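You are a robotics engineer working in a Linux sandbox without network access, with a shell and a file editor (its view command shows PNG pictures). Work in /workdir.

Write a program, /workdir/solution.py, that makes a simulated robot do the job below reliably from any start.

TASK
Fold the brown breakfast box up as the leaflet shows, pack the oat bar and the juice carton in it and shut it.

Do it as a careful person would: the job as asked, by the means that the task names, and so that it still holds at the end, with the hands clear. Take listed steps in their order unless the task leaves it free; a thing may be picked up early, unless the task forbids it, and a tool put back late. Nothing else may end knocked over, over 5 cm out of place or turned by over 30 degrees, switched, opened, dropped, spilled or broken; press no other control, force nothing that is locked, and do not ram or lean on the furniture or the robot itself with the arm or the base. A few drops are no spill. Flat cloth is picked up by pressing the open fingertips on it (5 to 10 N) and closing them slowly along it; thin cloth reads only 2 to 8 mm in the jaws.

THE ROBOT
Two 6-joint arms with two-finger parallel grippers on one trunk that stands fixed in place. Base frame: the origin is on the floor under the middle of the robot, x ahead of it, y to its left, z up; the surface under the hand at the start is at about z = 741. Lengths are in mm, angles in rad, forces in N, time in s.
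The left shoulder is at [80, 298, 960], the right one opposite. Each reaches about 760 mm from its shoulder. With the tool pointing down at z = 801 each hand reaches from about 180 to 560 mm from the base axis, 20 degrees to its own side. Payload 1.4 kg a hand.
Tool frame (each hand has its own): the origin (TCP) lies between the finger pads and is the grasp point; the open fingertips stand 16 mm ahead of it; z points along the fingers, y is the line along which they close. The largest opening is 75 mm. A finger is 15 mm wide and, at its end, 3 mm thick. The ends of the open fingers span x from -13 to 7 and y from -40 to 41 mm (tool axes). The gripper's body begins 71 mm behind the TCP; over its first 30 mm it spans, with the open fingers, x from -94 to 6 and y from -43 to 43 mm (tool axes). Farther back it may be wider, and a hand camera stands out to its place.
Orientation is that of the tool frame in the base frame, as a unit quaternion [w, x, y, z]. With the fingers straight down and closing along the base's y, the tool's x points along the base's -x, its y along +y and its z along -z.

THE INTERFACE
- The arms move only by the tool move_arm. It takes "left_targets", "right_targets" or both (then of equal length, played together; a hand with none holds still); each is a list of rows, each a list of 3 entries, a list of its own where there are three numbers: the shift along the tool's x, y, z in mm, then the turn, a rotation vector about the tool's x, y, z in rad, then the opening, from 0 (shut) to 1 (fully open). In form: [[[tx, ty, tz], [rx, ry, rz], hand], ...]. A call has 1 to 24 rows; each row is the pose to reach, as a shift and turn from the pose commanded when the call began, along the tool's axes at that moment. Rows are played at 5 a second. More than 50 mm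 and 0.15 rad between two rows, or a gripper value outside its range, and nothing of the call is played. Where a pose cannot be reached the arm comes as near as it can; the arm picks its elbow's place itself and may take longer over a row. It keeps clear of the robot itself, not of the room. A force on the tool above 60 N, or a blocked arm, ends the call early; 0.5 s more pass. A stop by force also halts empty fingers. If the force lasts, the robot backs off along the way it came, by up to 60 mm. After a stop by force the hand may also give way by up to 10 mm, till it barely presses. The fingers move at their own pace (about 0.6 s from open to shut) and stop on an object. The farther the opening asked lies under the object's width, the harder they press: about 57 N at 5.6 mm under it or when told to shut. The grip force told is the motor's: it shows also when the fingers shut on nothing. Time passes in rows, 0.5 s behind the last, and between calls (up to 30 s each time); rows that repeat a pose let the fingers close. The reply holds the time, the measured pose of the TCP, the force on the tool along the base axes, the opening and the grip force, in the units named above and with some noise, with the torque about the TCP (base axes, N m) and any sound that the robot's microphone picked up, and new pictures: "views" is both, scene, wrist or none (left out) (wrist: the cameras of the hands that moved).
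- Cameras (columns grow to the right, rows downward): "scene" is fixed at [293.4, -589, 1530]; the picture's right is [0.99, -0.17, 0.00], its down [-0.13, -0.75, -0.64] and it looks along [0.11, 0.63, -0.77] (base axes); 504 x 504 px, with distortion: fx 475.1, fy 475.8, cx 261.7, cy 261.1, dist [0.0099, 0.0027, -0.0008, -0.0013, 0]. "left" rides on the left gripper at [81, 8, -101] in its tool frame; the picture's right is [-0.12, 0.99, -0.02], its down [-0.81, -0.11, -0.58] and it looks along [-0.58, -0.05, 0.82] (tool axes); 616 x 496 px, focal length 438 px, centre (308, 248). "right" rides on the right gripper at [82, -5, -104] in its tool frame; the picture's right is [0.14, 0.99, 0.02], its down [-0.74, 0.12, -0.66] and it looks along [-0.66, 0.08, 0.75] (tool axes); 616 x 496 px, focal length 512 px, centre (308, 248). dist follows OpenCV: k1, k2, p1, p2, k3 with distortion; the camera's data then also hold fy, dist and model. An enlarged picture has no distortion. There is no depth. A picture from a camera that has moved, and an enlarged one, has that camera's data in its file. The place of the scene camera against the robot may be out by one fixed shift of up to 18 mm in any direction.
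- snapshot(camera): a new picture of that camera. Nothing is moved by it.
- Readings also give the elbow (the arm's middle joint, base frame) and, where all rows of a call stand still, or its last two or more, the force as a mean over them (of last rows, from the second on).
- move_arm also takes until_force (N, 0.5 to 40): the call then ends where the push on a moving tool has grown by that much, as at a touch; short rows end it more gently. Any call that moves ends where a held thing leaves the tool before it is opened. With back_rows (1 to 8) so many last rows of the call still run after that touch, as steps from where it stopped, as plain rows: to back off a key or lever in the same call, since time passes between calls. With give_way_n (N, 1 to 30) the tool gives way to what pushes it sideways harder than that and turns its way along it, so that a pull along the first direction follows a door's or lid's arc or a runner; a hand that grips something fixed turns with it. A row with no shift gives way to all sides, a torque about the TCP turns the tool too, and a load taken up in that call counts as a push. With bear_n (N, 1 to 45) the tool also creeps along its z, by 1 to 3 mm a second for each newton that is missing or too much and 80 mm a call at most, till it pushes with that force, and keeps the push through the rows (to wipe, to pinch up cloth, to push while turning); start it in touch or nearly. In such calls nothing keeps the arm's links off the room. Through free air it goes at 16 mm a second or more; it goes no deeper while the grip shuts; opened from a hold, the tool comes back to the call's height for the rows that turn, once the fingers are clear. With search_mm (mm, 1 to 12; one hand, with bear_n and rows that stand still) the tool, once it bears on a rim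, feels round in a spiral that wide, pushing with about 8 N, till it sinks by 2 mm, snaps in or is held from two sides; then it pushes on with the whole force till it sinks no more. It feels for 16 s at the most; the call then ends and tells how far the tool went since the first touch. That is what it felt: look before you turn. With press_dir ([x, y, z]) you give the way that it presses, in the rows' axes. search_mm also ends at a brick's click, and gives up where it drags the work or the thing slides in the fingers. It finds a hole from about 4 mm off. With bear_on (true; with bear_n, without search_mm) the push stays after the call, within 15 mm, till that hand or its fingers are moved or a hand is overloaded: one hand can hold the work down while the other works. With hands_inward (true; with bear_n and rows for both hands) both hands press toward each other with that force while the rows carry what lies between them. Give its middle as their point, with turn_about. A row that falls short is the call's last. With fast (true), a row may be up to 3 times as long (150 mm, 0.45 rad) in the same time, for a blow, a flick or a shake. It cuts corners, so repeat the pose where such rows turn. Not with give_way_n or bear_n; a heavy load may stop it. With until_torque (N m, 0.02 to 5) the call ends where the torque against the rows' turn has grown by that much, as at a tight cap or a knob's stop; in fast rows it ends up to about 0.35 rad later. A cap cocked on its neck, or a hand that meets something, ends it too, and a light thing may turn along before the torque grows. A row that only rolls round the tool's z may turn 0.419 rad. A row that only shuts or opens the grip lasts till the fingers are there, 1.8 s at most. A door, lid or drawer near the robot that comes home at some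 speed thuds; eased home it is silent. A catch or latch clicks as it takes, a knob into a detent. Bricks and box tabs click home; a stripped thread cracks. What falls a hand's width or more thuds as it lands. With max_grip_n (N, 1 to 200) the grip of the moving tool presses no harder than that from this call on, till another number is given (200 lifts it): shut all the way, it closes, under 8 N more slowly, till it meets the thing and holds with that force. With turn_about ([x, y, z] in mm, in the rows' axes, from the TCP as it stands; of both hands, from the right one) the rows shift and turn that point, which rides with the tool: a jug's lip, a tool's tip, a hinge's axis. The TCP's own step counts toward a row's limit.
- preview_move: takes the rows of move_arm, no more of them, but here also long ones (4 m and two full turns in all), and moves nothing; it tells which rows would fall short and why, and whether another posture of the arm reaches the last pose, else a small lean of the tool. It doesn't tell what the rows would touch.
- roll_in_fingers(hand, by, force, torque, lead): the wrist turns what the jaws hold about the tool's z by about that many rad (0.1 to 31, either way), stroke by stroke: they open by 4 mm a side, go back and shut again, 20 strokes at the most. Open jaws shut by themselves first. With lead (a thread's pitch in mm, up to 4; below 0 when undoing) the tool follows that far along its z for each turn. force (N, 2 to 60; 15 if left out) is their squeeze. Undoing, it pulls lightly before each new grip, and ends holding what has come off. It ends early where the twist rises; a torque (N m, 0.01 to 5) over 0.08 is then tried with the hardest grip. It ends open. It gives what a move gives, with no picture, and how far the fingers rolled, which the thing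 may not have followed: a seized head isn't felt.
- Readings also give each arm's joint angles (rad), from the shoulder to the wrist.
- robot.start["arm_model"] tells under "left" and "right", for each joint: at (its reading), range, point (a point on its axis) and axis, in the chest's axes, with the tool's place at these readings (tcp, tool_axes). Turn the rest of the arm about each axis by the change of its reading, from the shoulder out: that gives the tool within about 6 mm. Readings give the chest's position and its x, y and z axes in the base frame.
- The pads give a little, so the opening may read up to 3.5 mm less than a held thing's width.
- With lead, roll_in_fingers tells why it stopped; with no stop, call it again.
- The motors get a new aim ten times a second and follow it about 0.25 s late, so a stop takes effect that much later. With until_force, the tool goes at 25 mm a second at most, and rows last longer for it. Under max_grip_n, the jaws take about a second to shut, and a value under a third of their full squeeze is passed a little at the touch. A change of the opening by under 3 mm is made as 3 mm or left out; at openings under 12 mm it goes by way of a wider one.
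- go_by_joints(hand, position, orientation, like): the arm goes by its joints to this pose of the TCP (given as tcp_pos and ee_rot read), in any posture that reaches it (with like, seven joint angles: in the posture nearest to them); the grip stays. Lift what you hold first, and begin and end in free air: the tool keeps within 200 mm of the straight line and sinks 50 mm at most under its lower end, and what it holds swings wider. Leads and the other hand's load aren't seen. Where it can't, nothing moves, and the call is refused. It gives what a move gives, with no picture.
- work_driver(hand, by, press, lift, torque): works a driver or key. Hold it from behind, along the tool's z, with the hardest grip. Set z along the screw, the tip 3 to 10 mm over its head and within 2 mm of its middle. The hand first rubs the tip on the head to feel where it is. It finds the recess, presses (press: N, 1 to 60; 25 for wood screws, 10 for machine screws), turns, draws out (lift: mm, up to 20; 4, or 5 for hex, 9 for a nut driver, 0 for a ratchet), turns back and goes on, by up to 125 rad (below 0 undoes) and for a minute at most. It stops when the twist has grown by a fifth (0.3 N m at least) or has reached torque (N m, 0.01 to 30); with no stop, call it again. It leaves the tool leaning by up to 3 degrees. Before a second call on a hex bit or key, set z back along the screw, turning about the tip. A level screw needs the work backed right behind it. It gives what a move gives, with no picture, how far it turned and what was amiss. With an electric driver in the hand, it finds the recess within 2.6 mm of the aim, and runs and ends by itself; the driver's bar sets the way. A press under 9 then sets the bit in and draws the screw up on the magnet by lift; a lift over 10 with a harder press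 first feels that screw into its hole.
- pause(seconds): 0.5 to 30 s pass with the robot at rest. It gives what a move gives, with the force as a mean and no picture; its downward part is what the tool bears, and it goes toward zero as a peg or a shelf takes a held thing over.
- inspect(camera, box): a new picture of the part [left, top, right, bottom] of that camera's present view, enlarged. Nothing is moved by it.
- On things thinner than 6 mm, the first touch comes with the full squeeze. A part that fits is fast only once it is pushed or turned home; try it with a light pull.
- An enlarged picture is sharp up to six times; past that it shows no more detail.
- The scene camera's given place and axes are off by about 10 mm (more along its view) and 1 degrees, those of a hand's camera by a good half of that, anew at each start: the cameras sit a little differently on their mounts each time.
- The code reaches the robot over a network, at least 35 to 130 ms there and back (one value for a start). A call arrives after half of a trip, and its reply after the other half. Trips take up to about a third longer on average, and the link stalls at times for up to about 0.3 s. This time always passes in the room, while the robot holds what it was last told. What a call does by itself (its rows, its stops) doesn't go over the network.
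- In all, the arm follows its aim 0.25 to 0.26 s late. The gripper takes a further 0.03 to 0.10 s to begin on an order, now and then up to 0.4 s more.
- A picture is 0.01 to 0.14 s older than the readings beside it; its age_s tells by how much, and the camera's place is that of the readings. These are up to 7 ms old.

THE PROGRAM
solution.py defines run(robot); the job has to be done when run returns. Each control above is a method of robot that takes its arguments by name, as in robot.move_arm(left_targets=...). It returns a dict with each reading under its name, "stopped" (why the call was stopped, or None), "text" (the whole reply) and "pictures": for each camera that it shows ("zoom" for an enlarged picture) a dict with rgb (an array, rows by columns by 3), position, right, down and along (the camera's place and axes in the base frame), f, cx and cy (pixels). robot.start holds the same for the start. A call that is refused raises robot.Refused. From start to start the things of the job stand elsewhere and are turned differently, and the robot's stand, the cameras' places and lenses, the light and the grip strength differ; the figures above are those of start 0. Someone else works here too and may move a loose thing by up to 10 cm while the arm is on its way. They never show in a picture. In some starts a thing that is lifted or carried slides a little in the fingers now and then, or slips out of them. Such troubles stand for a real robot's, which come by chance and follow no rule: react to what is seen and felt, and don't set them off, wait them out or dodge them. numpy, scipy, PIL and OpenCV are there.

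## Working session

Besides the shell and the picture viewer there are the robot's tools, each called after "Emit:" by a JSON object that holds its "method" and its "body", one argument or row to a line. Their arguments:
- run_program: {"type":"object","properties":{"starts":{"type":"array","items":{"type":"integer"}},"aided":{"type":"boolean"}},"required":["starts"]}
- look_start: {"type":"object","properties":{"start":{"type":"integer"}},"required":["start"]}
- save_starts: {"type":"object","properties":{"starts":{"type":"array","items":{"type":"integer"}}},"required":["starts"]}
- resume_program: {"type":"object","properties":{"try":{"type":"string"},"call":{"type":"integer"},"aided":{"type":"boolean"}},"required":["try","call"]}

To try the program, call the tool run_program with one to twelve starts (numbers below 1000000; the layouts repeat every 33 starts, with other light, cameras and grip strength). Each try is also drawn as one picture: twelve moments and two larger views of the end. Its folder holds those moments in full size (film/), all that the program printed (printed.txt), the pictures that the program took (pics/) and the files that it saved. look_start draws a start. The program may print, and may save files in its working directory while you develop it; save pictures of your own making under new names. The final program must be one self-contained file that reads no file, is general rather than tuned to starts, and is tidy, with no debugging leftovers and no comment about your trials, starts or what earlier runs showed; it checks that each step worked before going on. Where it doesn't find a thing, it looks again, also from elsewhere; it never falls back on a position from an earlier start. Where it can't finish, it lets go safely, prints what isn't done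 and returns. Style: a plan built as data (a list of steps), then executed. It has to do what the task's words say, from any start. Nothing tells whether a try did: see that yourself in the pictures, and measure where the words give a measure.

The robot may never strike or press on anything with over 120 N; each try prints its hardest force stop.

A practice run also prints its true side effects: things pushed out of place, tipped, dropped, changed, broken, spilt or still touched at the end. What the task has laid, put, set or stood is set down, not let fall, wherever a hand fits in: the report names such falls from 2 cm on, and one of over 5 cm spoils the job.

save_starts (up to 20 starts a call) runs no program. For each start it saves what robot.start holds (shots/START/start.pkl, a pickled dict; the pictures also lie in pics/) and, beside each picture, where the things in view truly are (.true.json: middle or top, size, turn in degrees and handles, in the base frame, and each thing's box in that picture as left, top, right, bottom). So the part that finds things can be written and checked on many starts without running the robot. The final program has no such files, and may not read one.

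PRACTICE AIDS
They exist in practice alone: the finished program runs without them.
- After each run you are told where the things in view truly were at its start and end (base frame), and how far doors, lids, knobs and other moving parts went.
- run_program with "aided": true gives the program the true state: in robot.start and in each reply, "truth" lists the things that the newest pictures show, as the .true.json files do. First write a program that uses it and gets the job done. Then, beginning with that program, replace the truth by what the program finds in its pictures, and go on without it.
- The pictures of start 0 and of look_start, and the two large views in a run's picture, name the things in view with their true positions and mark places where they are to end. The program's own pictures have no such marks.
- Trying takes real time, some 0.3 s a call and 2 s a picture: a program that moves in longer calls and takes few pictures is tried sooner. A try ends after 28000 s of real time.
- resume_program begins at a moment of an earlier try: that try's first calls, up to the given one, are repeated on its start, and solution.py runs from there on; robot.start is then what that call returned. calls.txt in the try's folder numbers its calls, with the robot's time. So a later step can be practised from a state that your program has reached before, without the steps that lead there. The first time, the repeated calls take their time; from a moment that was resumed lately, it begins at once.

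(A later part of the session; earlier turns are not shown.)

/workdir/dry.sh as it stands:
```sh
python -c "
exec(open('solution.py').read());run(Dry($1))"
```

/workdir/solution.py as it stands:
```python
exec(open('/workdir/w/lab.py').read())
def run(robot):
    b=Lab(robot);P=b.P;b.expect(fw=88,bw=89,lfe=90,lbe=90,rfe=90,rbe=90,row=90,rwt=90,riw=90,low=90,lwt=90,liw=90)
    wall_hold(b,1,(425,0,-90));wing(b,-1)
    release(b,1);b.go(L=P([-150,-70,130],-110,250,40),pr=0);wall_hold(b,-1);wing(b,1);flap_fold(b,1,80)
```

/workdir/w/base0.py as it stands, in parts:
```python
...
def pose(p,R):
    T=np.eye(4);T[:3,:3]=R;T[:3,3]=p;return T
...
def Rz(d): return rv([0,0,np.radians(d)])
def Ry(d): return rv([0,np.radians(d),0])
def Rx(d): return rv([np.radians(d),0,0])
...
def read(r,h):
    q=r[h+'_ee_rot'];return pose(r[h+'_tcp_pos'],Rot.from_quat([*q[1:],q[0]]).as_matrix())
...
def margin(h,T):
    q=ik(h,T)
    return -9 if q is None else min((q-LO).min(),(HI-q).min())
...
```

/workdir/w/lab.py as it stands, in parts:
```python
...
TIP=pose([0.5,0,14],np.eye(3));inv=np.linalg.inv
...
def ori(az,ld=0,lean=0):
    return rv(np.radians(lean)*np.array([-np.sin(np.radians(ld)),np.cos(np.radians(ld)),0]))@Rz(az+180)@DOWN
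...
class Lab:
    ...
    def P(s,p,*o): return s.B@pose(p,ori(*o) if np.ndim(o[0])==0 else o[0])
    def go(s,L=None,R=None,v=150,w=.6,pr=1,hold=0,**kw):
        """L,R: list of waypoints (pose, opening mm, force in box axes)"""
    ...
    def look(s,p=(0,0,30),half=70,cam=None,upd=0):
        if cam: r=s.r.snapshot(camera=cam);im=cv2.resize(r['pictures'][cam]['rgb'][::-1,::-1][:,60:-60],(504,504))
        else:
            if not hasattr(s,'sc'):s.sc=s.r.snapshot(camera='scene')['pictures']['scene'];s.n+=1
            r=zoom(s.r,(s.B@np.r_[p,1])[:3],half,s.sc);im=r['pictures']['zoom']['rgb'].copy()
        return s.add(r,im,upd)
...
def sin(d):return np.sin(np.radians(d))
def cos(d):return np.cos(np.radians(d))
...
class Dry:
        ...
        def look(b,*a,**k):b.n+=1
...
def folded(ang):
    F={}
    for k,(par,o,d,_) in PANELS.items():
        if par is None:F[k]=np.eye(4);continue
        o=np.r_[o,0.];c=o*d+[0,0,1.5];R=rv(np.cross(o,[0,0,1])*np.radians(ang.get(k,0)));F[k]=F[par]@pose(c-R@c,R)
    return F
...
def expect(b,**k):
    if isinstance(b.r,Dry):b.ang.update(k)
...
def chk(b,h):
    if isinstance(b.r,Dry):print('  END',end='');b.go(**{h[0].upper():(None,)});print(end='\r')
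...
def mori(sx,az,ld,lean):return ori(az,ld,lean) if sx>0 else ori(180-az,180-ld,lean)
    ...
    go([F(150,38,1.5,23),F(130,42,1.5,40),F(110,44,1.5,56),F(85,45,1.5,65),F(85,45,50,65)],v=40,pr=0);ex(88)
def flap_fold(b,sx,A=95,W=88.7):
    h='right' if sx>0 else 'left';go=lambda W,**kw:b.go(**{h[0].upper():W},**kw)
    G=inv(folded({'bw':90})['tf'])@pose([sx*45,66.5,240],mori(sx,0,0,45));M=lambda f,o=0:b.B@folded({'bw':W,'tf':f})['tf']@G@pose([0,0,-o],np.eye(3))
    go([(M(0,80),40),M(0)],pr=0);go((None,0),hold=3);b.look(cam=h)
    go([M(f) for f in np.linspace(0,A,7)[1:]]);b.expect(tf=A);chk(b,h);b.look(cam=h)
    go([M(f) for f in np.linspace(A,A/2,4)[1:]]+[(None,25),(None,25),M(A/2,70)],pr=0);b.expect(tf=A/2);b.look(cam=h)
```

```bash
cd /workdir; sed -i 's/def flap_fold(b,sx,A=95,W=88.7):/def flap_fold(b,sx,A=95,W=88.7,lean=70):/; s/pose(\[sx\*45,66.5,240\],mori(sx,0,0,45))/pose([sx*62,66.5,238],mori(sx,0,0,lean))/' w/lab.py; sed -i 's/flap_fold(b,1,80)/flap_fold(b,1,110)/' solution.py; sh dry.sh "'054',230" 2>&1 | grep -v "^  gap [12]\?[0-9] " | tail -20
```

```text
  File "<string>", line 5, in run
  File "<string>", line 371, in flap_fold
  File "<string>", line 368, in <lambda>
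  File "<string>", line 81, in go
  File "<string>", line 26, in solve
RuntimeError: limit right [458.9 -62.  936.5] [ 0.3  0.5  2.6 -1.5  0.6 -1.5]
  END  gap 5 l llw:9f28@0.3
  gap 7 l l:8f2@0.8 llw:-5f23@0.2
  END  gap 8 l llw:-2f2@0.3
  gap 10 l l:-4f41@0.4 tf:-3f58@0.6 llw:-9f41@0.6
  END  gap 11 l l:0f49@0.3 tf:-0f68@0.3 llw:-0f2@0.3
  gap 13 l l:0f49@0.1 tf:-0f58@0.1 llw:0f49@0.1
  END  gap 16 r rfe:-2f2@0.0 row:-5f23@0.3 rwt:-5f34@0.0 riw:-5f23@0.0
  END  gap 22 r rlw:9f28@0.3
  gap 24 r l:8f2@0.8 rlw:-5f23@0.2
  END  gap 25 r rlw:-2f2@0.3
  gap 27 r l:-4f41@0.4 tf:-3f58@0.6 rlw:-9f41@0.6
  END  gap 28 r l:0f49@0.3 tf:-0f68@0.3 rlw:-0f2@0.3
  gap 30 r l:0f49@0.1 tf:-0f58@0.1 rlw:0f49@0.1
  END  gap 34 r tf:-3f23@0.1
```

```bash
cd /workdir; python - <<'E'
import re
s=open('w/lab.py').read()
s=s.replace("G=inv(folded({'bw':90})['tf'])@pose([sx*62,66.5,238],mori(sx,0,0,lean))","G=inv(folded({'bw':90})['tf'])@pose([sx*62,66.5,238],mori(sx,0,0,lean))")
open('w/lab.py','w').write(s)
exec(s)
d=Dry('054',230);b=Lab(d);b.B=pose([425,0,732.5],Rz(-90))
for lean in(45,60,70,80,90):
  for az in (0,180):
    o=[]
    for f in range(0,151,15):
        G=inv(folded({'bw':90})['tf'])@pose([62,66.5,238],mori(1,az,0,lean));T=b.B@folded({'bw':89,'tf':f})['tf']@G
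        o.append(round(float(margin('right',T@inv(TIP))),2))
    print(lean,az,o)
E
```

```text
45 0 [0.33, 0.8, 0.89, 0.84, 0.63, 0.45, -0.08, -0.52, -0.78, -0.91, -0.95]
45 180 [0.24, 0.24, 0.25, 0.29, 0.34, 0.41, 0.02, -0.37, -0.65, -0.84, -0.96]
60 0 [0.53, 0.6, 0.67, 0.74, 0.62, 0.41, -0.05, -0.43, -0.68, -0.81, -0.88]
60 180 [0.22, 0.23, 0.26, 0.3, 0.35, 0.42, 0.13, -0.19, -0.46, -0.66, -0.82]
70 0 [0.36, 0.41, 0.46, 0.51, 0.55, 0.39, -0.0, -0.33, -0.56, -0.7, -0.79]
70 180 [0.14, 0.17, 0.21, 0.27, 0.33, 0.41, 0.21, -0.06, -0.3, -0.5, -0.67]
80 0 [0.2, 0.23, 0.27, 0.3, 0.32, 0.34, 0.06, -0.19, -0.38, -0.51, -0.59]
80 180 [-0.13, -0.04, 0.05, 0.15, 0.26, 0.26, 0.27, 0.1, -0.09, -0.26, -0.41]
90 0 [0.1, 0.1, 0.11, 0.12, 0.12, 0.13, 0.13, 0.06, -0.02, -0.28, -0.54]
90 180 [-1.07, -0.84, -0.58, -0.31, -0.05, 0.09, 0.09, 0.09, 0.1, 0.1, 0.1]
```

```bash
cd /workdir; sed -i 's/flap_fold(b,1,110)/flap_fold(b,1,82,lean=55)/' solution.py; sh dry.sh "'054',230" 2>&1 | grep -v "^  gap [12]\?[0-9] " | tail -5
```

```text
  gap 30 r l:0f49@0.1 tf:-0f58@0.1 rlw:0f49@0.1
  END  gap 34 r tf:-3f28@0.1
  gap 36 r tf:-6f28@0.1
  END  gap 37 r tf:-2f28@0.3
  gap 39 r tf:-6f28@0.1
```

Emit:
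{"method": "resume_program", "body": {
  "try": "054_start6",
  "call": 230,
  "aided": true
}}

```text
start 6: the program ran to its end; ended at 501 s after 31 calls; force stops 0; side effects: none; picture: runs/055_start6/film.png
truly, at the start (base frame, mm): brown breakfast box middle [405.0, 51.0, 734.0], turned -86.0 degrees; oat bar middle [398.0, 422.0, 742.0], turned -111.0 degrees; brown breakfast box inside top [409.0, 51.0, 735.0], turned -86.0 degrees; juice carton middle [639.0, -189.0, 748.0], turned -176.0 degrees; brown breakfast box left front ear middle [297.0, 179.0, 734.0], turned to -0.0 degrees (shut 90.0, open 0.0); brown breakfast box left outer wall middle [396.0, 194.0, 734.0], turned to 0.0 degrees (shut 90.0, open 0.0); brown breakfast box left wall top middle [393.0, 231.0, 734.0], turned to 0.0 degrees (shut 90.0, open 0.0); brown breakfast box left inner wall middle [391.0, 269.0, 734.0], turned to 0.0 degrees (shut 90.0, open 0.0); brown breakfast box front wall middle [304.0, 45.0, 734.0], turned to 0.0 degrees (shut 90.0, open 0.0); brown breakfast box left back ear middle [496.0, 192.0, 734.0], turned to 0.0 degrees (shut 90.0, open 0.0); brown breakfast box back wall middle [506.0, 57.0, 734.0], turned to -0.0 degrees (shut 90.0, open 0.0); brown breakfast box right inner wall middle [418.0, -167.0, 734.0], turned to 0.0 degrees (shut 90.0, open 0.0); brown breakfast box right front ear middle [314.0, -90.0, 734.0], turned to -0.0 degrees (shut 90.0, open 0.0); brown breakfast box right outer wall middle [414.0, -92.0, 734.0], turned to 0.0 degrees (shut 90.0, open 0.0); brown breakfast box right wall top middle [416.0, -130.0, 734.0], turned to 0.0 degrees (shut 90.0, open 0.0); brown breakfast box left lid wing middle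 [598.0, 186.0, 734.0], turned to 0.0 degrees (shut 90.0, open 0.0)
truly, at the end (base frame, mm): brown breakfast box middle [469.0, -78.0, 734.0], turned -87.0 degrees; oat bar middle [398.0, 422.0, 742.0], turned -111.0 degrees; juice carton middle [639.0, -189.0, 748.0], turned -176.0 degrees; brown breakfast box left front ear middle [427.0, 25.0, 768.0], turned to 89.6 degrees (shut 90.0, open 0.0); brown breakfast box tuck flap middle [506.0, -76.0, 958.0], turned to 30.3 degrees (shut 90.0, open 0.0); brown breakfast box left outer wall middle [463.0, 31.0, 769.0], turned to 89.6 degrees (shut 90.0, open 0.0); brown breakfast box left wall top middle [464.0, 27.0, 803.0], turned to 84.9 degrees (shut 90.0, open 0.0); brown breakfast box left inner wall middle [464.0, 23.0, 770.0], turned to 94.4 degrees (shut 90.0, open 0.0); brown breakfast box lid middle [529.0, -75.0, 868.0], turned to 3.6 degrees (shut 90.0, open 0.0); brown breakfast box right lid wing middle [534.0, -198.0, 869.0], turned to 2.8 degrees (shut 90.0, open 0.0); brown breakfast box left lid wing middle [518.0, 47.0, 868.0], turned to 10.0 degrees (shut 90.0, open 0.0); brown breakfast box front wall middle [402.0, -81.0, 768.0], turned to 89.5 degrees (shut 90.0, open 0.0); brown breakfast box right wall top middle [474.0, -183.0, 803.0], turned to 88.7 degrees (shut 90.0, open 0.0); brown breakfast box right inner wall middle [474.0, -179.0, 769.0], turned to 90.7 degrees (shut 90.0, open 0.0); brown breakfast box back wall middle [535.0, -74.0, 769.0], turned to 91.1 degrees (shut 90.0, open 0.0); brown breakfast box right front ear middle [438.0, -185.0, 768.0], turned to 89.6 degrees (shut 90.0, open 0.0)
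truly, parts that move: brown breakfast box left front ear turns from 90 (shut) to 0 (open) degrees: -0 at the start, -41.8 to 142.9 on the way, 89.6 at the end; brown breakfast box left outer wall turns from 90 (shut) to 0 (open) degrees: 0 at the start, 0 to 90.3 on the way, 89.6 at the end; brown breakfast box left wall top turns from 90 (shut) to 0 (open) degrees: 0 at the start, 0 to 85.2 on the way, 84.9 at the end; brown breakfast box left inner wall turns from 90 (shut) to 0 (open) degrees: 0 at the start, 0 to 111.3 on the way, 94.4 at the end; brown breakfast box front wall turns from 90 (shut) to 0 (open) degrees: 0 at the start, 0 to 89.5 on the way, 89.5 at the end; brown breakfast box left back ear turns from 90 (shut) to 0 (open) degrees: 0 at the start, -1.3 to 137.6 on the way, 89.6 at the end; brown breakfast box back wall turns from 90 (shut) to 0 (open) degrees: -0 at the start, -0 to 91.1 on the way, 91.1 at the end; brown breakfast box right inner wall turns from 90 (shut) to 0 (open) degrees: 0 at the start, 0 to 90.7 on the way, 90.7 at the end
resumed (np.float64(4.499999999999844), '/workdir/runs/054_start6/state.pkl')
3 r [105. -25.  45.] err [ 3.8 -0.1 -3. ] f [ 0.3 -3.6 -0.8] op 8.9
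   # 5  box [5.4 5.4 0. ] -0.7 t0 bw=89 fw=89 lbe=90 liw=94 low=90 lwt=85 rfe=90 riw=90 rlw=3 row=90 rwt=90
6 l [-98.3  56.5 150. ] err [-16.7  15.5  -2.3] f [ 3.7 -1.8  0. ] op 64.5
   # 7  box [ 2.8 -2.2  1. ] 2.1 t0 bw=91 l=10 llw=19
8 l [-63.4  65.  150. ] err [-11.9   8.4  -2.8] f [ 3.  -0.6 -0.2] op 13.0
   # 9  box [ 4.1 -1.4  1. ] 1.3 t0 l=4 llw=15
   # 11  box [-2.  -9.8  0. ] 4.2 t0 l=7 llw=12
16 l [-105.  -25.   45.] err [ -1.8 -10.1 -11.3] f [-1.5 -1.7 -0.9] op 0.0
   # 18  box [106.  10.   0.] 31.0 t0 l=2
19 r [ 98.3  56.5 150. ] err [ 2.6 -2.9 -4.6] f [-0.6  0.2  0.2] op 65.1
   # 20  box [105.6  10.8   7. ] 31.2 t6
21 r [ 63.4  65.  150. ] err [ 2.6 -1.9 -3.4] f [-0.6  0.2  0.2] op 13.0
   # 22  box [105.4  10.8   8. ] 31.2 t7
   # 24  box [104.7  15.7   0. ] 30.2 t0
26 r [ 62.   71.9 237.9] err [-1.5 -2.  -3.7] f [ 1.7 -0.6  2.2] op 2.2
   # 27  box [73.   4.4  1. ] -0.8 t1 llw=10 tf=-3
28 r [ 62.   33.8 206.3] err [-1.7 -3.6 -9.1] f [ 0.7 -0.   1.3] op 2.2
   # 29  box [73.3 37.3  1. ] 0.6 t1 l=14 lfe=90 tf=64
   # 31  box [77.8 44.   0. ] 3.1 t0 l=4 tf=30
```

View /workdir/w/m.png

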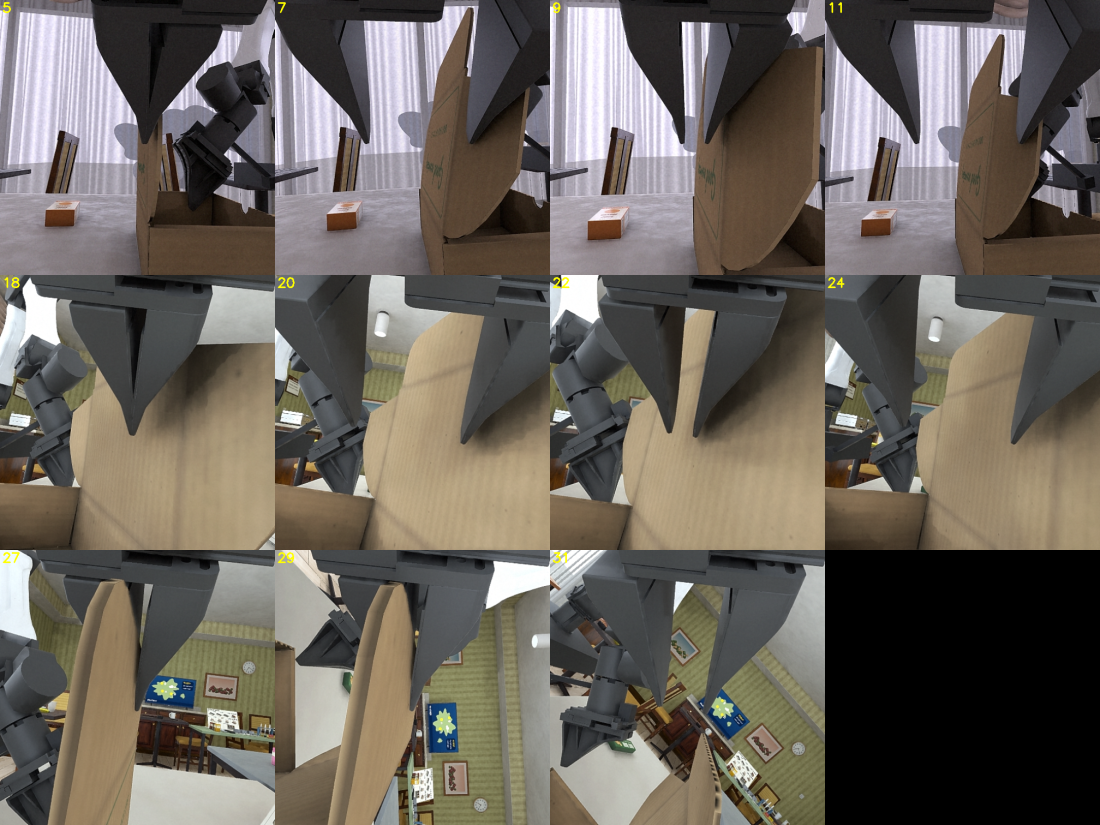

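```bash
cd /workdir; cat >> w/lab.py <<'E'
def wing_grip(sx,L,w,beta=45,d=42,s=84,out=0):
    a=np.array([sx,0,0.]);t=np.array([0,1,0.]);u=cos(beta)*t+sin(beta)*a;x=cos(beta)*a-sin(beta)*t;k='rl'[sx<0]+'lw'
    return folded({'bw':89,'l':L,k:w})[k]@pose(a*(96.8+d)+t*(135.8+s)+[0,0,1.5]+u*out,np.array([x,np.cross(-u,x),-u]).T)
def flap_fold(b,sx,A=75,W=88.7,lean=45,X=20):
    h='right' if sx>0 else 'left';go=lambda W,**kw:b.go(**{h[0].upper():W},**kw);D=[0,0,-7]
    G=inv(folded({'bw':90})['tf'])@pose([sx*X,66.5,240],mori(sx,0,0,lean));M=lambda f,o=0:b.B@folded({'bw':W,'tf':f})['tf']@G@pose([0,0,-o],np.eye(3))
    go([(b.P([200*sx,20,260],mori(sx,-45,0,30)),50),M(0,70),M(0)],pr=0);go((None,0),hold=3);b.look(cam=h)
    go([(M(f),0,D) for f in np.linspace(0,A,7)]);b.expect(tf=A);chk(b,h);b.look(cam=h)
    go([(M(f),0,D) for f in np.linspace(A,A/2,4)[1:]]+[(None,0),(None,25),(None,25),M(A/2,70)],pr=0);b.expect(tf=A/2);b.look(cam=h,upd=1)
def wings(b,to,L1=45,beta=45):
    M=lambda W:{k:[(b.B@wing_grip(sx,*w[:2],beta,out=w[2]),*w[3:]) for w in W] for k,sx in(('L',-1),('R',1))}
    b.go(**M([(0,0,80,50),(0,0,0,50)]));b.look(cam='left');b.go(**M([(0,0,0,0)]),hold=3)
    b.go(**M([(0,w,0,0) for w in(15,30,45)]),pr=0);b.B=pose([*to[:2],b.B[2,3]],Rz(to[2]));b.expect(llw=45,rlw=45)
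    b.go(**M([(0,w,0,0) for w in(45,60,75,90,100)]),v=60);b.expect(llw=100,rlw=100);chk(b,'left');b.look(cam='left');b.look((0,0,100),110)
    b.go(**M([(L,100,0,0,[0,0,-2]) for L in np.linspace(0,L1,5)[1:]]),v=60);b.expect(l=L1);chk(b,'left');b.look(cam='right');b.look((0,0,100),110)
    b.go(**M([(L1,90,0,0),(L1,90,0,20),(L1,90,0,20),(L1,90,35,20)]),v=60);b.look(cam='right',upd=1)
E
cat > solution.py <<'E'
exec(open('/workdir/w/lab.py').read())
def run(robot):
    b=Lab(robot);P=b.P;b.expect(fw=88,bw=89,lfe=90,lbe=90,rfe=90,rbe=90,row=90,rwt=90,riw=90,low=90,lwt=90,liw=90)
    flap_fold(b,1);wings(b,(515,0,-90))
E
sh dry.sh "'054',230" 2>&1 | tail -40
```

```text
Traceback (most recent call last):
  File "<string>", line 2, in <module>
    exec(open('solution.py').read());run(Dry('054',230))
                                     ~~~^^^^^^^^^^^^^^^^
  File "<string>", line 4, in run
  File "<string>", line 387, in wings
  File "<string>", line 81, in go
  File "<string>", line 26, in solve
RuntimeError: limit left [494.6  89.5 835. ] [ 0.7  0.8  2.4 -1.7  2.4  0.2]
  gap 2 r tf:-3f23@0.1
  gap 4 r tf:-6f34@0.2
  END  gap 5 r tf:-2f34@1.0
  gap 7 r tf:-7f34@0.1
  gap 11 l llw:-2f2@0.1
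  gap 11 r rlw:-2f2@0.1
  gap 12 l llw:-5f23@0.1
  gap 12 r rlw:-5f23@0.1
  gap 13 l tf:-1f68@1.0 llw:-5f23@0.5
  gap 13 r tf:-1f68@1.0 rlw:-5f23@0.5
  END  gap 14 l tf:-1f68@0.3 llw:-2f2@0.3

```

```bash
cd /workdir; python - <<'E'
exec(open('w/lab.py').read())
for x0 in(480,520,560):
 B=pose([x0,0,732.5],Rz(-90))
 for beta in(25,35,45):
  print(x0,beta,[round(float(margin('right',B@wing_grip(1,0,w,beta)@inv(TIP))),2) for w in(0,30,60,100)],[round(float(margin('right',B@wing_grip(1,L,97,beta)@inv(TIP))),2) for L in(20,30,35,40,45,50,55)],[round(float(margin('right',B@wing_grip(1,L,90,beta,out=35)@inv(TIP))),2) for L in(30,35,40,45,50,55)])
E
```

```text
480 25 [0.02, 0.57, 0.76, 0.62] [1.1, 0.91, 0.81, 0.72, 0.64, 0.47, 0.21] [0.82, 0.7, 0.6, 0.52, 0.43, 0.13]
480 35 [0.19, 0.83, 1.08, 0.89] [0.98, 0.77, 0.69, 0.57, 0.3, 0.03, -0.23] [0.64, 0.55, 0.48, 0.21, -0.09, -0.38]
480 45 [0.29, 0.97, 1.19, 1.05] [0.83, 0.65, 0.39, 0.11, -0.16, -0.41, -0.63] [0.5, 0.3, -0.01, -0.31, -0.58, -0.79]
520 25 [-9.0, 0.37, 0.63, 0.48] [1.13, 1.04, 0.95, 0.86, 0.76, 0.52, 0.28] [0.95, 0.83, 0.72, 0.64, 0.47, 0.2]
520 35 [-9.0, 0.7, 0.99, 0.82] [1.02, 0.91, 0.82, 0.61, 0.36, 0.11, -0.12] [0.77, 0.67, 0.54, 0.27, -0.01, -0.26]
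520 45 [-9.0, 0.96, 1.33, 1.07] [0.92, 0.68, 0.44, 0.19, -0.06, -0.28, -0.49] [0.61, 0.34, 0.07, -0.2, -0.44, -0.65]
560 25 [-9.0, -9.0, 0.37, -9.0] [1.16, 1.07, 1.03, 0.99, 0.81, 0.59, 0.36] [1.1, 0.97, 0.87, 0.77, 0.52, 0.27]
560 35 [-9.0, 0.47, 0.87, 0.69] [1.06, 0.98, 0.89, 0.66, 0.43, 0.21, -0.01] [0.91, 0.81, 0.59, 0.34, 0.09, -0.15]
560 45 [-9.0, 0.84, 1.24, 1.04] [0.97, 0.74, 0.51, 0.27, 0.05, -0.16, -0.35] [0.66, 0.41, 0.15, -0.09, -0.31, -0.51]
```

```bash
cd /workdir; sed -i 's/flap_fold(b,1);wings(b,(515,0,-90))/flap_fold(b,1,55);wings(b,(505,0,-90),44,36)/' solution.py; sed -i 's/beta=45,d=42,s=84/beta=45,d=45,s=82/; s/b.expect(tf=A\/2);b.look(cam=h,upd=1)/b.expect(tf=A*.42);b.look(cam=h,upd=1)/' w/lab.py; sh dry.sh "'054',230" 2>&1 | tail -14
```

```text
  gap 7 r tf:-7f34@0.1
  gap 9 l llw:8f2@0.4
  gap 11 l llw:-2f2@0.1
  gap 11 r rlw:-2f2@0.1
  gap 12 l llw:-5f23@0.1
  gap 12 r rlw:-5f23@0.1
  gap 13 l tf:-5f78@1.0 llw:-5f23@0.4
  gap 13 r tf:-5f78@1.0 rlw:-5f23@0.4
  END  gap 14 l tf:-5f78@0.3 llw:-2f2@0.3
  gap 17 l tf:-0f78@0.0 llw:-4f10@0.2
  gap 17 r tf:-0f78@0.0 rlw:-4f10@0.2
  END  gap 18 l tf:-5f78@1.0 llw:-2f2@0.3
  gap 21 l tf:-5f78@0.0 llw:-5f23@0.1
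  gap 21 r tf:-5f78@0.0 rlw:-5f23@0.1
```

Emit:
{"method": "resume_program", "body": {
  "try": "054_start6",
  "call": 230,
  "aided": true
}}

```text
start 6: the program ran to its end; ended at 482 s after 20 calls; force stops 0; side effects: none; picture: runs/056_start6/film.png
truly, at the start (base frame, mm): brown breakfast box middle [405.0, 51.0, 734.0], turned -86.0 degrees; oat bar middle [398.0, 422.0, 742.0], turned -111.0 degrees; brown breakfast box inside top [409.0, 51.0, 735.0], turned -86.0 degrees; juice carton middle [639.0, -189.0, 748.0], turned -176.0 degrees; brown breakfast box left front ear middle [297.0, 179.0, 734.0], turned to -0.0 degrees (shut 90.0, open 0.0); brown breakfast box left outer wall middle [396.0, 194.0, 734.0], turned to 0.0 degrees (shut 90.0, open 0.0); brown breakfast box left wall top middle [393.0, 231.0, 734.0], turned to 0.0 degrees (shut 90.0, open 0.0); brown breakfast box left inner wall middle [391.0, 269.0, 734.0], turned to 0.0 degrees (shut 90.0, open 0.0); brown breakfast box front wall middle [304.0, 45.0, 734.0], turned to 0.0 degrees (shut 90.0, open 0.0); brown breakfast box left back ear middle [496.0, 192.0, 734.0], turned to 0.0 degrees (shut 90.0, open 0.0); brown breakfast box back wall middle [506.0, 57.0, 734.0], turned to -0.0 degrees (shut 90.0, open 0.0); brown breakfast box right inner wall middle [418.0, -167.0, 734.0], turned to 0.0 degrees (shut 90.0, open 0.0); brown breakfast box right front ear middle [314.0, -90.0, 734.0], turned to -0.0 degrees (shut 90.0, open 0.0); brown breakfast box right outer wall middle [414.0, -92.0, 734.0], turned to 0.0 degrees (shut 90.0, open 0.0); brown breakfast box right wall top middle [416.0, -130.0, 734.0], turned to 0.0 degrees (shut 90.0,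 open 0.0); brown breakfast box left lid wing middle [598.0, 186.0, 734.0], turned to 0.0 degrees (shut 90.0, open 0.0)
truly, at the end (base frame, mm): brown breakfast box middle [506.0, 2.0, 734.0], turned -90.0 degrees; oat bar middle [398.0, 422.0, 742.0], turned -111.0 degrees; brown breakfast box inside top [510.0, 2.0, 735.0], turned -90.0 degrees; juice carton middle [639.0, -189.0, 748.0], turned -176.0 degrees; brown breakfast box right wall top middle [506.0, -104.0, 803.0], turned to 90.1 degrees (shut 90.0, open 0.0); brown breakfast box left wall top middle [507.0, 107.0, 803.0], turned to 85.1 degrees (shut 90.0, open 0.0); brown breakfast box right front ear middle [469.0, -103.0, 768.0], turned to 89.6 degrees (shut 90.0, open 0.0); brown breakfast box left lid wing middle [529.0, 107.0, 859.0], turned to 70.5 degrees (shut 90.0, open 0.0); brown breakfast box right lid wing middle [531.0, -111.0, 860.0], turned to 54.0 degrees (shut 90.0, open 0.0); brown breakfast box right outer wall middle [506.0, -107.0, 769.0], turned to 89.6 degrees (shut 90.0, open 0.0); brown breakfast box left inner wall middle [507.0, 103.0, 770.0], turned to 94.3 degrees (shut 90.0, open 0.0); brown breakfast box left outer wall middle [507.0, 110.0, 769.0], turned to 89.6 degrees (shut 90.0, open 0.0); brown breakfast box front wall middle [439.0, 2.0, 768.0], turned to 89.4 degrees (shut 90.0, open 0.0); brown breakfast box lid middle [552.0, 1.0, 865.0], turned to 16.1 degrees (shut 90.0, open 0.0); brown breakfast box tuck flap middle [516.0, 2.0, 953.0], turned to 16.0 degrees (shut 90.0, open 0.0); brown breakfast box back wall middle [572.0, 1.0, 769.0], turned to 91.1 degrees (shut 90.0, open 0.0)
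truly, parts that move: brown breakfast box left front ear turns from 90 (shut) to 0 (open) degrees: -0 at the start, -0 to 89.6 on the way, 89.6 at the end; brown breakfast box left outer wall turns from 90 (shut) to 0 (open) degrees: 0 at the start, 0 to 89.6 on the way, 89.6 at the end; brown breakfast box left wall top turns from 90 (shut) to 0 (open) degrees: 0 at the start, 0 to 85.2 on the way, 85.1 at the end; brown breakfast box left inner wall turns from 90 (shut) to 0 (open) degrees: 0 at the start, 0 to 94.3 on the way, 94.3 at the end; brown breakfast box front wall turns from 90 (shut) to 0 (open) degrees: 0 at the start, 0 to 89.4 on the way, 89.4 at the end; brown breakfast box left back ear turns from 90 (shut) to 0 (open) degrees: 0 at the start, 0 to 89.6 on the way, 89.6 at the end; brown breakfast box back wall turns from 90 (shut) to 0 (open) degrees: -0 at the start, -0 to 91.1 on the way, 91.1 at the end; brown breakfast box right inner wall turns from 90 (shut) to 0 (open) degrees: 0 at the start, 0 to 89.2 on the way, 89.2 at the end
resumed (np.float64(4.499999999999844), '/workdir/runs/054_start6/state.pkl')
2 r [ 20.   71.9 239.9] err [ 1.5 -1.9 -9.6] f [ 0.6 -0.3  1.9] op 2.2
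   # 3  box [-0.5 -1.4  0. ] -0.4 t0 bw=89 fw=89 lfe=90 liw=94 low=90 lwt=85 rlw=3 row=90 rwt=90
4 r [ 20.   39.  223.8] err [  3.2  -6.7 -10.3] f [-4.   5.5 -9.3] op 2.2
   # 5  box [ 0.1 -2.4  4. ] 0.2 t3 l=6 lbe=90 tf=48
   # 7  box [-1.4 -3.9  0. ] -0.4 t0 l=1 tf=21
8 l [-141.8   69.1  152.8] err [-2.8 -2.5 -2.7] f [ 1.   0.6 -1.3] op 50.0
8 r [141.8  69.1 152.8] err [ 1.8 -4.7 -2.9] f [-0.2  0.4  0.6] op 50.2
   # 9  box [-0.   0.1  0. ] -0.0 t0 rfe=90 riw=89
10 l [-141.8   69.1  152.8] err [-3.1  0.7 -3.2] f [ 0.7 -0.1 -0.3] op 2.2
10 r [141.8  69.1 152.8] err [ 1.5 -0.6 -4. ] f [ 0.2 -0.4  1.3] op 2.2
   CLEAR 12 arm 11 [10, 10] body 198
12 l [-89.   24.8 153.6] err [-1.6 -0.7 -2. ] f [ 0.1 -1.   1.8] op 2.2
12 r [ 89.   24.8 153.6] err [-1.6 -1.1 -2.2] f [ 0.3 -0.3  1. ] op 2.2
   # 13  box [-1.8  3.4  1. ] -0.8 t1 bw=90 l=-2 llw=100 rlw=97 tf=8
   # 15  box [-1.7  3.   1. ] -1.0 t1
   CLEAR 16 arm 15 [10, 10] body 53
16 l [-89.  -20.6 100.5] err [-1.8 -2.7 -7.3] f [-0.1 -0.2 -0.9] op 2.2
16 r [ 89.  -20.6 100.5] err [ 0.8 -3.5 -6.4] f [-0.   1.5 -1.6] op 2.2
   # 17  box [-1.8  2.6  0. ] -0.8 t0 l=41
   # 18  box [-1.8  2.6  0. ] -0.8 t0
19 l [-96.8 -55.5 106.7] err [-0.8  0.5 -0.3] f [ 0.2  0.3 -0.7] op 20.0
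19 r [ 96.8 -55.5 106.7] err [ 1.9  0.3 -1.2] f [-0.2 -0.8  0.1] op 20.0
   # 20  box [-1.6  1.4  0. ] -0.3 t0 l=16 llw=70 rlw=54 tf=16
```

View /workdir/w/m.png

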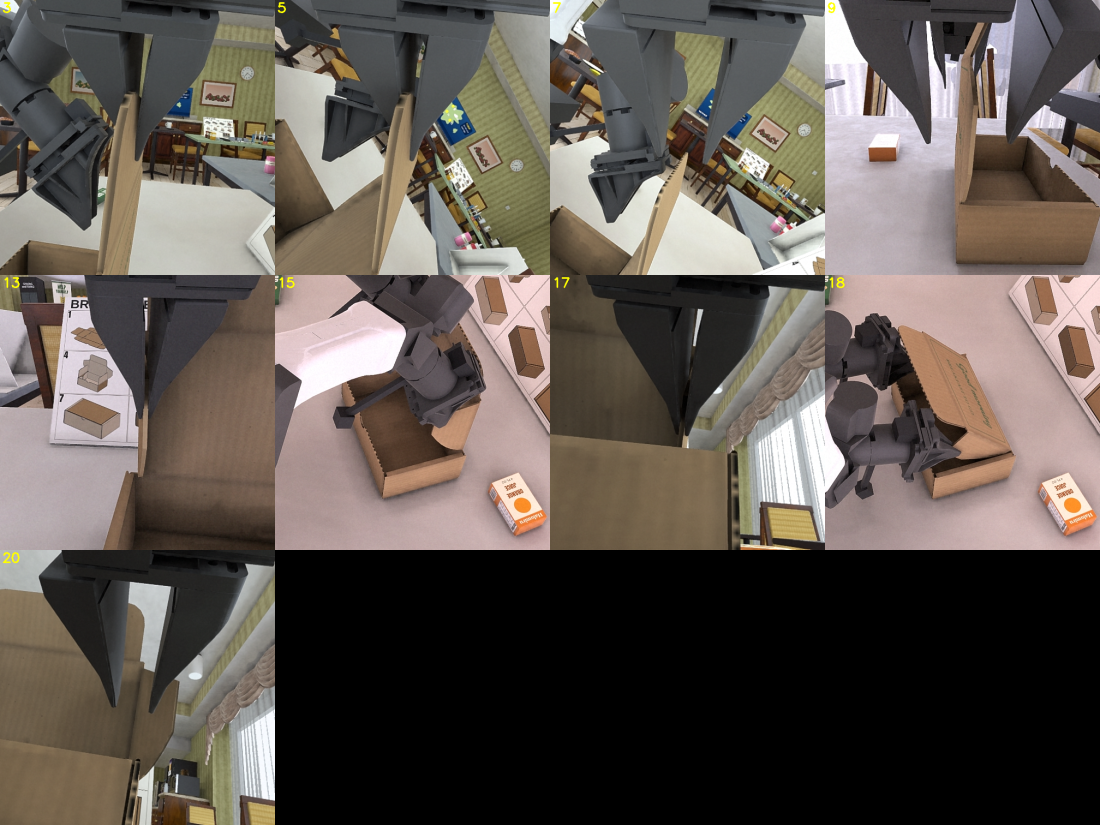

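```bash
cd /workdir; cat >> w/lab.py <<'E'
def wings(b,to,beta=36):
    M=lambda W:{k:[(b.B@wing_grip(sx,*w[:2],beta,out=w[2]),*w[3:]) for w in W] for k,sx in(('L',-1),('R',1))}
    b.go(**M([(0,0,80,50),(0,0,0,50)]),pr=0);b.go(**M([(0,0,0,0)]),hold=3)
    b.go(**M([(0,w,0,0) for w in(15,30,45)]),pr=0);b.B=pose([*to[:2],b.B[2,3]],Rz(to[2]));b.expect(llw=45,rlw=45)
    b.go(**M([(0,w,0,0) for w in(45,60,75,90,98)]),v=60,pr=0)
    b.go(**M([(0,80,0,0),(0,65,0,0),(0,52,0,0),(0,52,0,25),(0,52,0,25),(0,52,70,25)]),v=80,pr=0);b.look(cam='right',upd=1);b.expect(llw=50,rlw=50)
def wings_in(b,L1=66,W=104):
    def pt(sx,L,w,off=3,d=35,s=98):
        k='rl'[sx<0]+'lw';return b.P((folded({'bw':89,'l':L,k:w})[k]@[sx*(96.8+d),135.8+s,1.5-off,1])[:3],Ry(sx*50)@Rx(20)@ori(-90))
    M=lambda W,f=(0,0,0):{k:[(pt(sx,*w),0,np.array(f)*[sx,1,1]) for w in W] for k,sx in(('L',-1),('R',1))}
    b.go(**M([(0,50,40,90),(0,50,25)]),pr=0);b.look(cam='right')
    b.go(**M([(0,50),(0,65),(0,80),(0,92),(0,W)],(-2,0,0)),v=50);b.expect(llw=W,rlw=W);chk(b,'right');b.look(cam='right')
    b.go(**M([(L,W) for L in np.linspace(0,L1,7)[1:]],(-3,0,-1)),v=60);b.expect(l=L1);chk(b,'right');b.r.pause(seconds=8);b.look(cam='right');b.look((0,0,100),110)
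    b.go(**M([(L1-3,W,30),(L1-10,W,70)]),v=60,pr=0);b.look(cam='right',upd=1);b.expect(l=35,llw=88,rlw=88)
def flap_in(b,L0=35,f0=36):
    def W(L,f,lean,F=0,off=4,r=44):
        M=folded({'bw':89,'l':L,'tf':f})['tf'];p=(M@[10,265.3+r,1.5-off,1])[:3];u=np.array([10,66.5,35])-p
        return (b.P(p,Rx(lean)@ori(-90)),50,F*u/np.linalg.norm(u))
    S=lambda y,z:(b.P([-10,y,z],180,180,30),0)
    b.go(L=[b.P([-150,70,170],-130,180,30),S(95,130),S(90,50),S(78,50)],R=[b.P([160,-60,250],Rx(20)@ori(-90)),W(L0,f0,20,0,50),W(L0,f0,20,0,20)],pr=0);b.look(cam='right')
    b.go(R=[W(L0,f0,20),W(45,f0+5,25,1),W(52,55,35,2),W(54,70,45,3),W(54,85,55,3.5)],v=50);b.expect(l=54,tf=85);chk(b,'right');b.look(cam='right')
    b.go(R=[W(54,100,62,4),W(54,116,68,4.5)],L=(None,0,[0,-3,0]),v=50);b.expect(l=54,tf=116);chk(b,'right');b.look(cam='right')
    b.go(R=[W(62,116,68,4.5),W(69,114,68,4.5)],v=40);b.expect(l=69,tf=114);chk(b,'right');b.look(cam='right');b.look((0,0,100),110)
    b.go(R=[W(69,104,68,0),W(69,104,68,0,40)],L=[S(78,50),S(95,50),S(95,150),b.P([-170,70,170],-130,180,30)],v=80,pr=0);b.look(cam='right',upd=1);b.expect(l=70,tf=103)
def lid_press(b,F=15):
    W=lambda L,F=0,off=3:(b.P((folded({'bw':89,'l':L})['l']@[0,250,1.5-off,1])[:3],Rx(15)@ori(-90)),60,[0,0,-F])
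    b.go(R=[b.P([10,-110,150],Rx(45)@ori(-90)),W(65,0,30),W(70)],pr=0);b.go(R=[W(80,2),W(90,4)],v=40);b.look(cam='right')
    b.go(R=W(90,F),hold=2);b.r.pause(seconds=5);b.look(cam='right');b.go(R=[W(90),W(90,0,80)],pr=0);b.r.pause(seconds=10);b.look(cam='right');b.look((0,0,100),110)
E
cat > solution.py <<'E'
exec(open('/workdir/w/lab.py').read())
def run(robot):
    b=Lab(robot);P=b.P;b.expect(fw=88,bw=89,lfe=90,lbe=90,rfe=90,rbe=90,row=90,rwt=90,riw=90,low=90,lwt=90,liw=90)
    wings(b,(455,0,-90));b.go(L=P([-220,-20,200],-130,200,35),pr=0);flap_fold(b,1,84);wings_in(b);flap_in(b);lid_press(b)
E
sh dry.sh "'054',230" 2>&1 | tail -44
```

```text
Traceback (most recent call last):
  File "<string>", line 2, in <module>
    exec(open('solution.py').read());run(Dry('054',230))
                                     ~~~^^^^^^^^^^^^^^^^
  File "<string>", line 4, in run
  File "<string>", line 379, in flap_fold
  File "<string>", line 377, in <lambda>
  File "<string>", line 81, in go
  File "<string>", line 26, in solve
RuntimeError: limit right [ 475.  -200.   992.5] [ 0.1  0.7  0.7  1.6  1.1 -0.7]
  gap 1 l llw:8f2@0.4
  gap 2 l llw:-2f2@0.1
  gap 2 r rlw:-2f2@0.1
  gap 3 l llw:-5f23@0.1
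  gap 3 r rlw:-5f23@0.1
  gap 4 l llw:-5f23@0.2
  gap 4 r rlw:-5f23@0.3
  gap 5 l llw:-3f23@0.5
  gap 5 r rlw:-3f23@0.5
```

```bash
cd /workdir; sed -i 's/(b.P(\[200\*sx,20,260\],mori(sx,-45,0,30)),50)/(b.P([170*sx,40,250],mori(sx,-25,0,45)),50)/' w/lab.py; sh dry.sh "'054',230" 2>&1 | grep -v "gap [1-5] "| tail -44
```

```text
Traceback (most recent call last):
  File "<string>", line 2, in <module>
    exec(open('solution.py').read());run(Dry('054',230))
                                     ~~~^^^^^^^^^^^^^^^^
  File "<string>", line 4, in run
  File "<string>", line 379, in flap_fold
  File "<string>", line 377, in <lambda>
  File "<string>", line 81, in go
  File "<string>", line 26, in solve
RuntimeError: limit right [ 503.3 -144.9  992.4] [ 0.1  0.8  0.7  1.5  0.8 -1. ]
```

```bash
cd /workdir; sed -i 's/(b.P(\[170\*sx,40,250\],mori(sx,-25,0,45)),50)/(b.P([170*sx,40,240],mori(sx,-25,-15,55)),50)/; s/def flap_fold(b,sx,A=75,W=88.7,lean=45,X=20)/def flap_fold(b,sx,A=75,W=88.7,lean=55,X=35)/' w/lab.py; sh dry.sh "'054',230" 2>&1 | grep -v "gap [1-5] "| tail -44
```

```text
Traceback (most recent call last):
  File "<string>", line 2, in <module>
    exec(open('solution.py').read());run(Dry('054',230))
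                                     ~~~^^^^^^^^^^^^^^^^
  File "<string>", line 4, in run
  File "<string>", line 408, in flap_in
  File "<string>", line 81, in go
  File "<string>", line 24, in solve
RuntimeError: unreachable left [550.   10.  862.5]
  gap 9 r tf:-3f28@0.1
  gap 11 r tf:-7f41@0.2
  END  gap 12 r tf:-2f34@1.0
  gap 14 r tf:-8f41@0.1
  gap 18 l llw:-4f14@0.6
  gap 18 r rlw:-4f14@0.6
  END  gap 19 r rlw:-0f2@0.3
  gap 21 l lwt:9f4@1.0 liw:9f4@1.0 llw:1f2@0.0
  gap 21 r rwt:9f4@1.0 riw:9f4@1.0 rlw:1f2@0.0
  END  gap 22 r rwt:9f4@1.0 riw:9f4@1.0 rlw:-1f2@0.3
  gap 25 l lfe:9f2@0.2 low:6f2@0.2 lwt:6f2@0.2 liw:6f2@0.1 llw:2f2@0.0
  gap 25 r rfe:9f2@0.2 row:6f2@0.2 rwt:6f2@0.2 riw:6f2@0.1 rlw:2f2@0.0
```

```bash
cd /workdir; sed -i 's/S=lambda y,z:(b.P(\[-10,y,z\],180,180,30),0)/S=lambda y,z:(b.P([-25-(z-50)*1.3,y,z],180,180,45),0)/; s/b.P(\[-150,70,170\],-130,180,30)/b.P([-170,50,150],-150,190,45)/; s/b.P(\[-170,70,170\],-130,180,30)/b.P([-190,50,150],-150,190,45)/; s/M@\[10,265.3+r,1.5-off,1\])\[:3\];u=np.array(\[10,66.5,35\])/M@[-10,265.3+r,1.5-off,1])[:3];u=np.array([-20,66.5,35])/' w/lab.py; sed -i 's/455,0,-90/445,0,-90/' solution.py; sh dry.sh "'054',230" 2>&1 | grep -v "gap [1-5] "| tail -24
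```

```text
  gap 18 l llw:-4f14@0.6
  gap 18 r rlw:-4f14@0.6
  END  gap 19 r rlw:-0f2@0.3
  gap 21 l lwt:9f4@1.0 liw:9f4@1.0 llw:1f2@0.0
  gap 21 r rwt:9f4@1.0 riw:9f4@1.0 rlw:1f2@0.0
  END  gap 22 r rwt:9f4@1.0 riw:9f4@1.0 rlw:-1f2@0.3
  gap 25 l lfe:9f2@0.2 low:6f2@0.2 lwt:6f2@0.2 liw:6f2@0.1 llw:2f2@0.0
  gap 25 r rfe:9f2@0.2 row:6f2@0.2 rwt:6f2@0.2 riw:6f2@0.1 rlw:2f2@0.0
  gap 27 l bw:-2f34@1.0 l:-2L6@1.0 llw:-0L6@1.0
  gap 29 r tf:-4f23@0.4
  END  gap 30 r tf:2f2@0.3
  gap 32 l bw:-2f34@0.5 l:-2f34@0.5
  gap 32 r tf:-5f18@0.9
  END  gap 33 r tf:2f2@0.2
  gap 35 r fw:3f10@1.0 tf:2f2@0.1
  END  gap 36 r fw:3f10@1.0 tf:1f2@0.2
  gap 39 l bw:-2f34@0.0 l:-2f34@0.0
  gap 39 r fw:0f2@0.1 tf:3f2@0.0
   CLEAR 39 arm 111 [16, 28] body 10
  gap 41 r l:-1f2@1.0 tf:7f7@1.0
   CLEAR 41 arm 111 [14, 10] body 2
  gap 42 r l:-7f34@1.0 tf:-7f34@1.0
  gap 44 r l:-7f34@0.6 tf:-7f34@0.1
  gap 46 r l:-7f34@0.0 tf:-7f34@0.6
```

```bash
cd /workdir; sed -i 's/b.P(\[-170,50,150\],-150,190,45)/b.P([-170,80,150],-170,182,45)/; s/W(69,104,68,0,40)/W(62,104,58,0,25)/; s/b.P(\[10,-110,150\],Rx(45)@ori(-90))/b.P([10,-80,160],Rx(35)@ori(-90))/; s/\[0,250,1.5-off,1\])\[:3\],Rx(15)@ori(-90))/[0,250,1.5-off,1])[:3],Rx(15)@ori(-90))/' w/lab.py; sh dry.sh "'054',230" 2>&1 | grep  "CLEAR\|Err"| tail -24
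```

```text
(no output)
```

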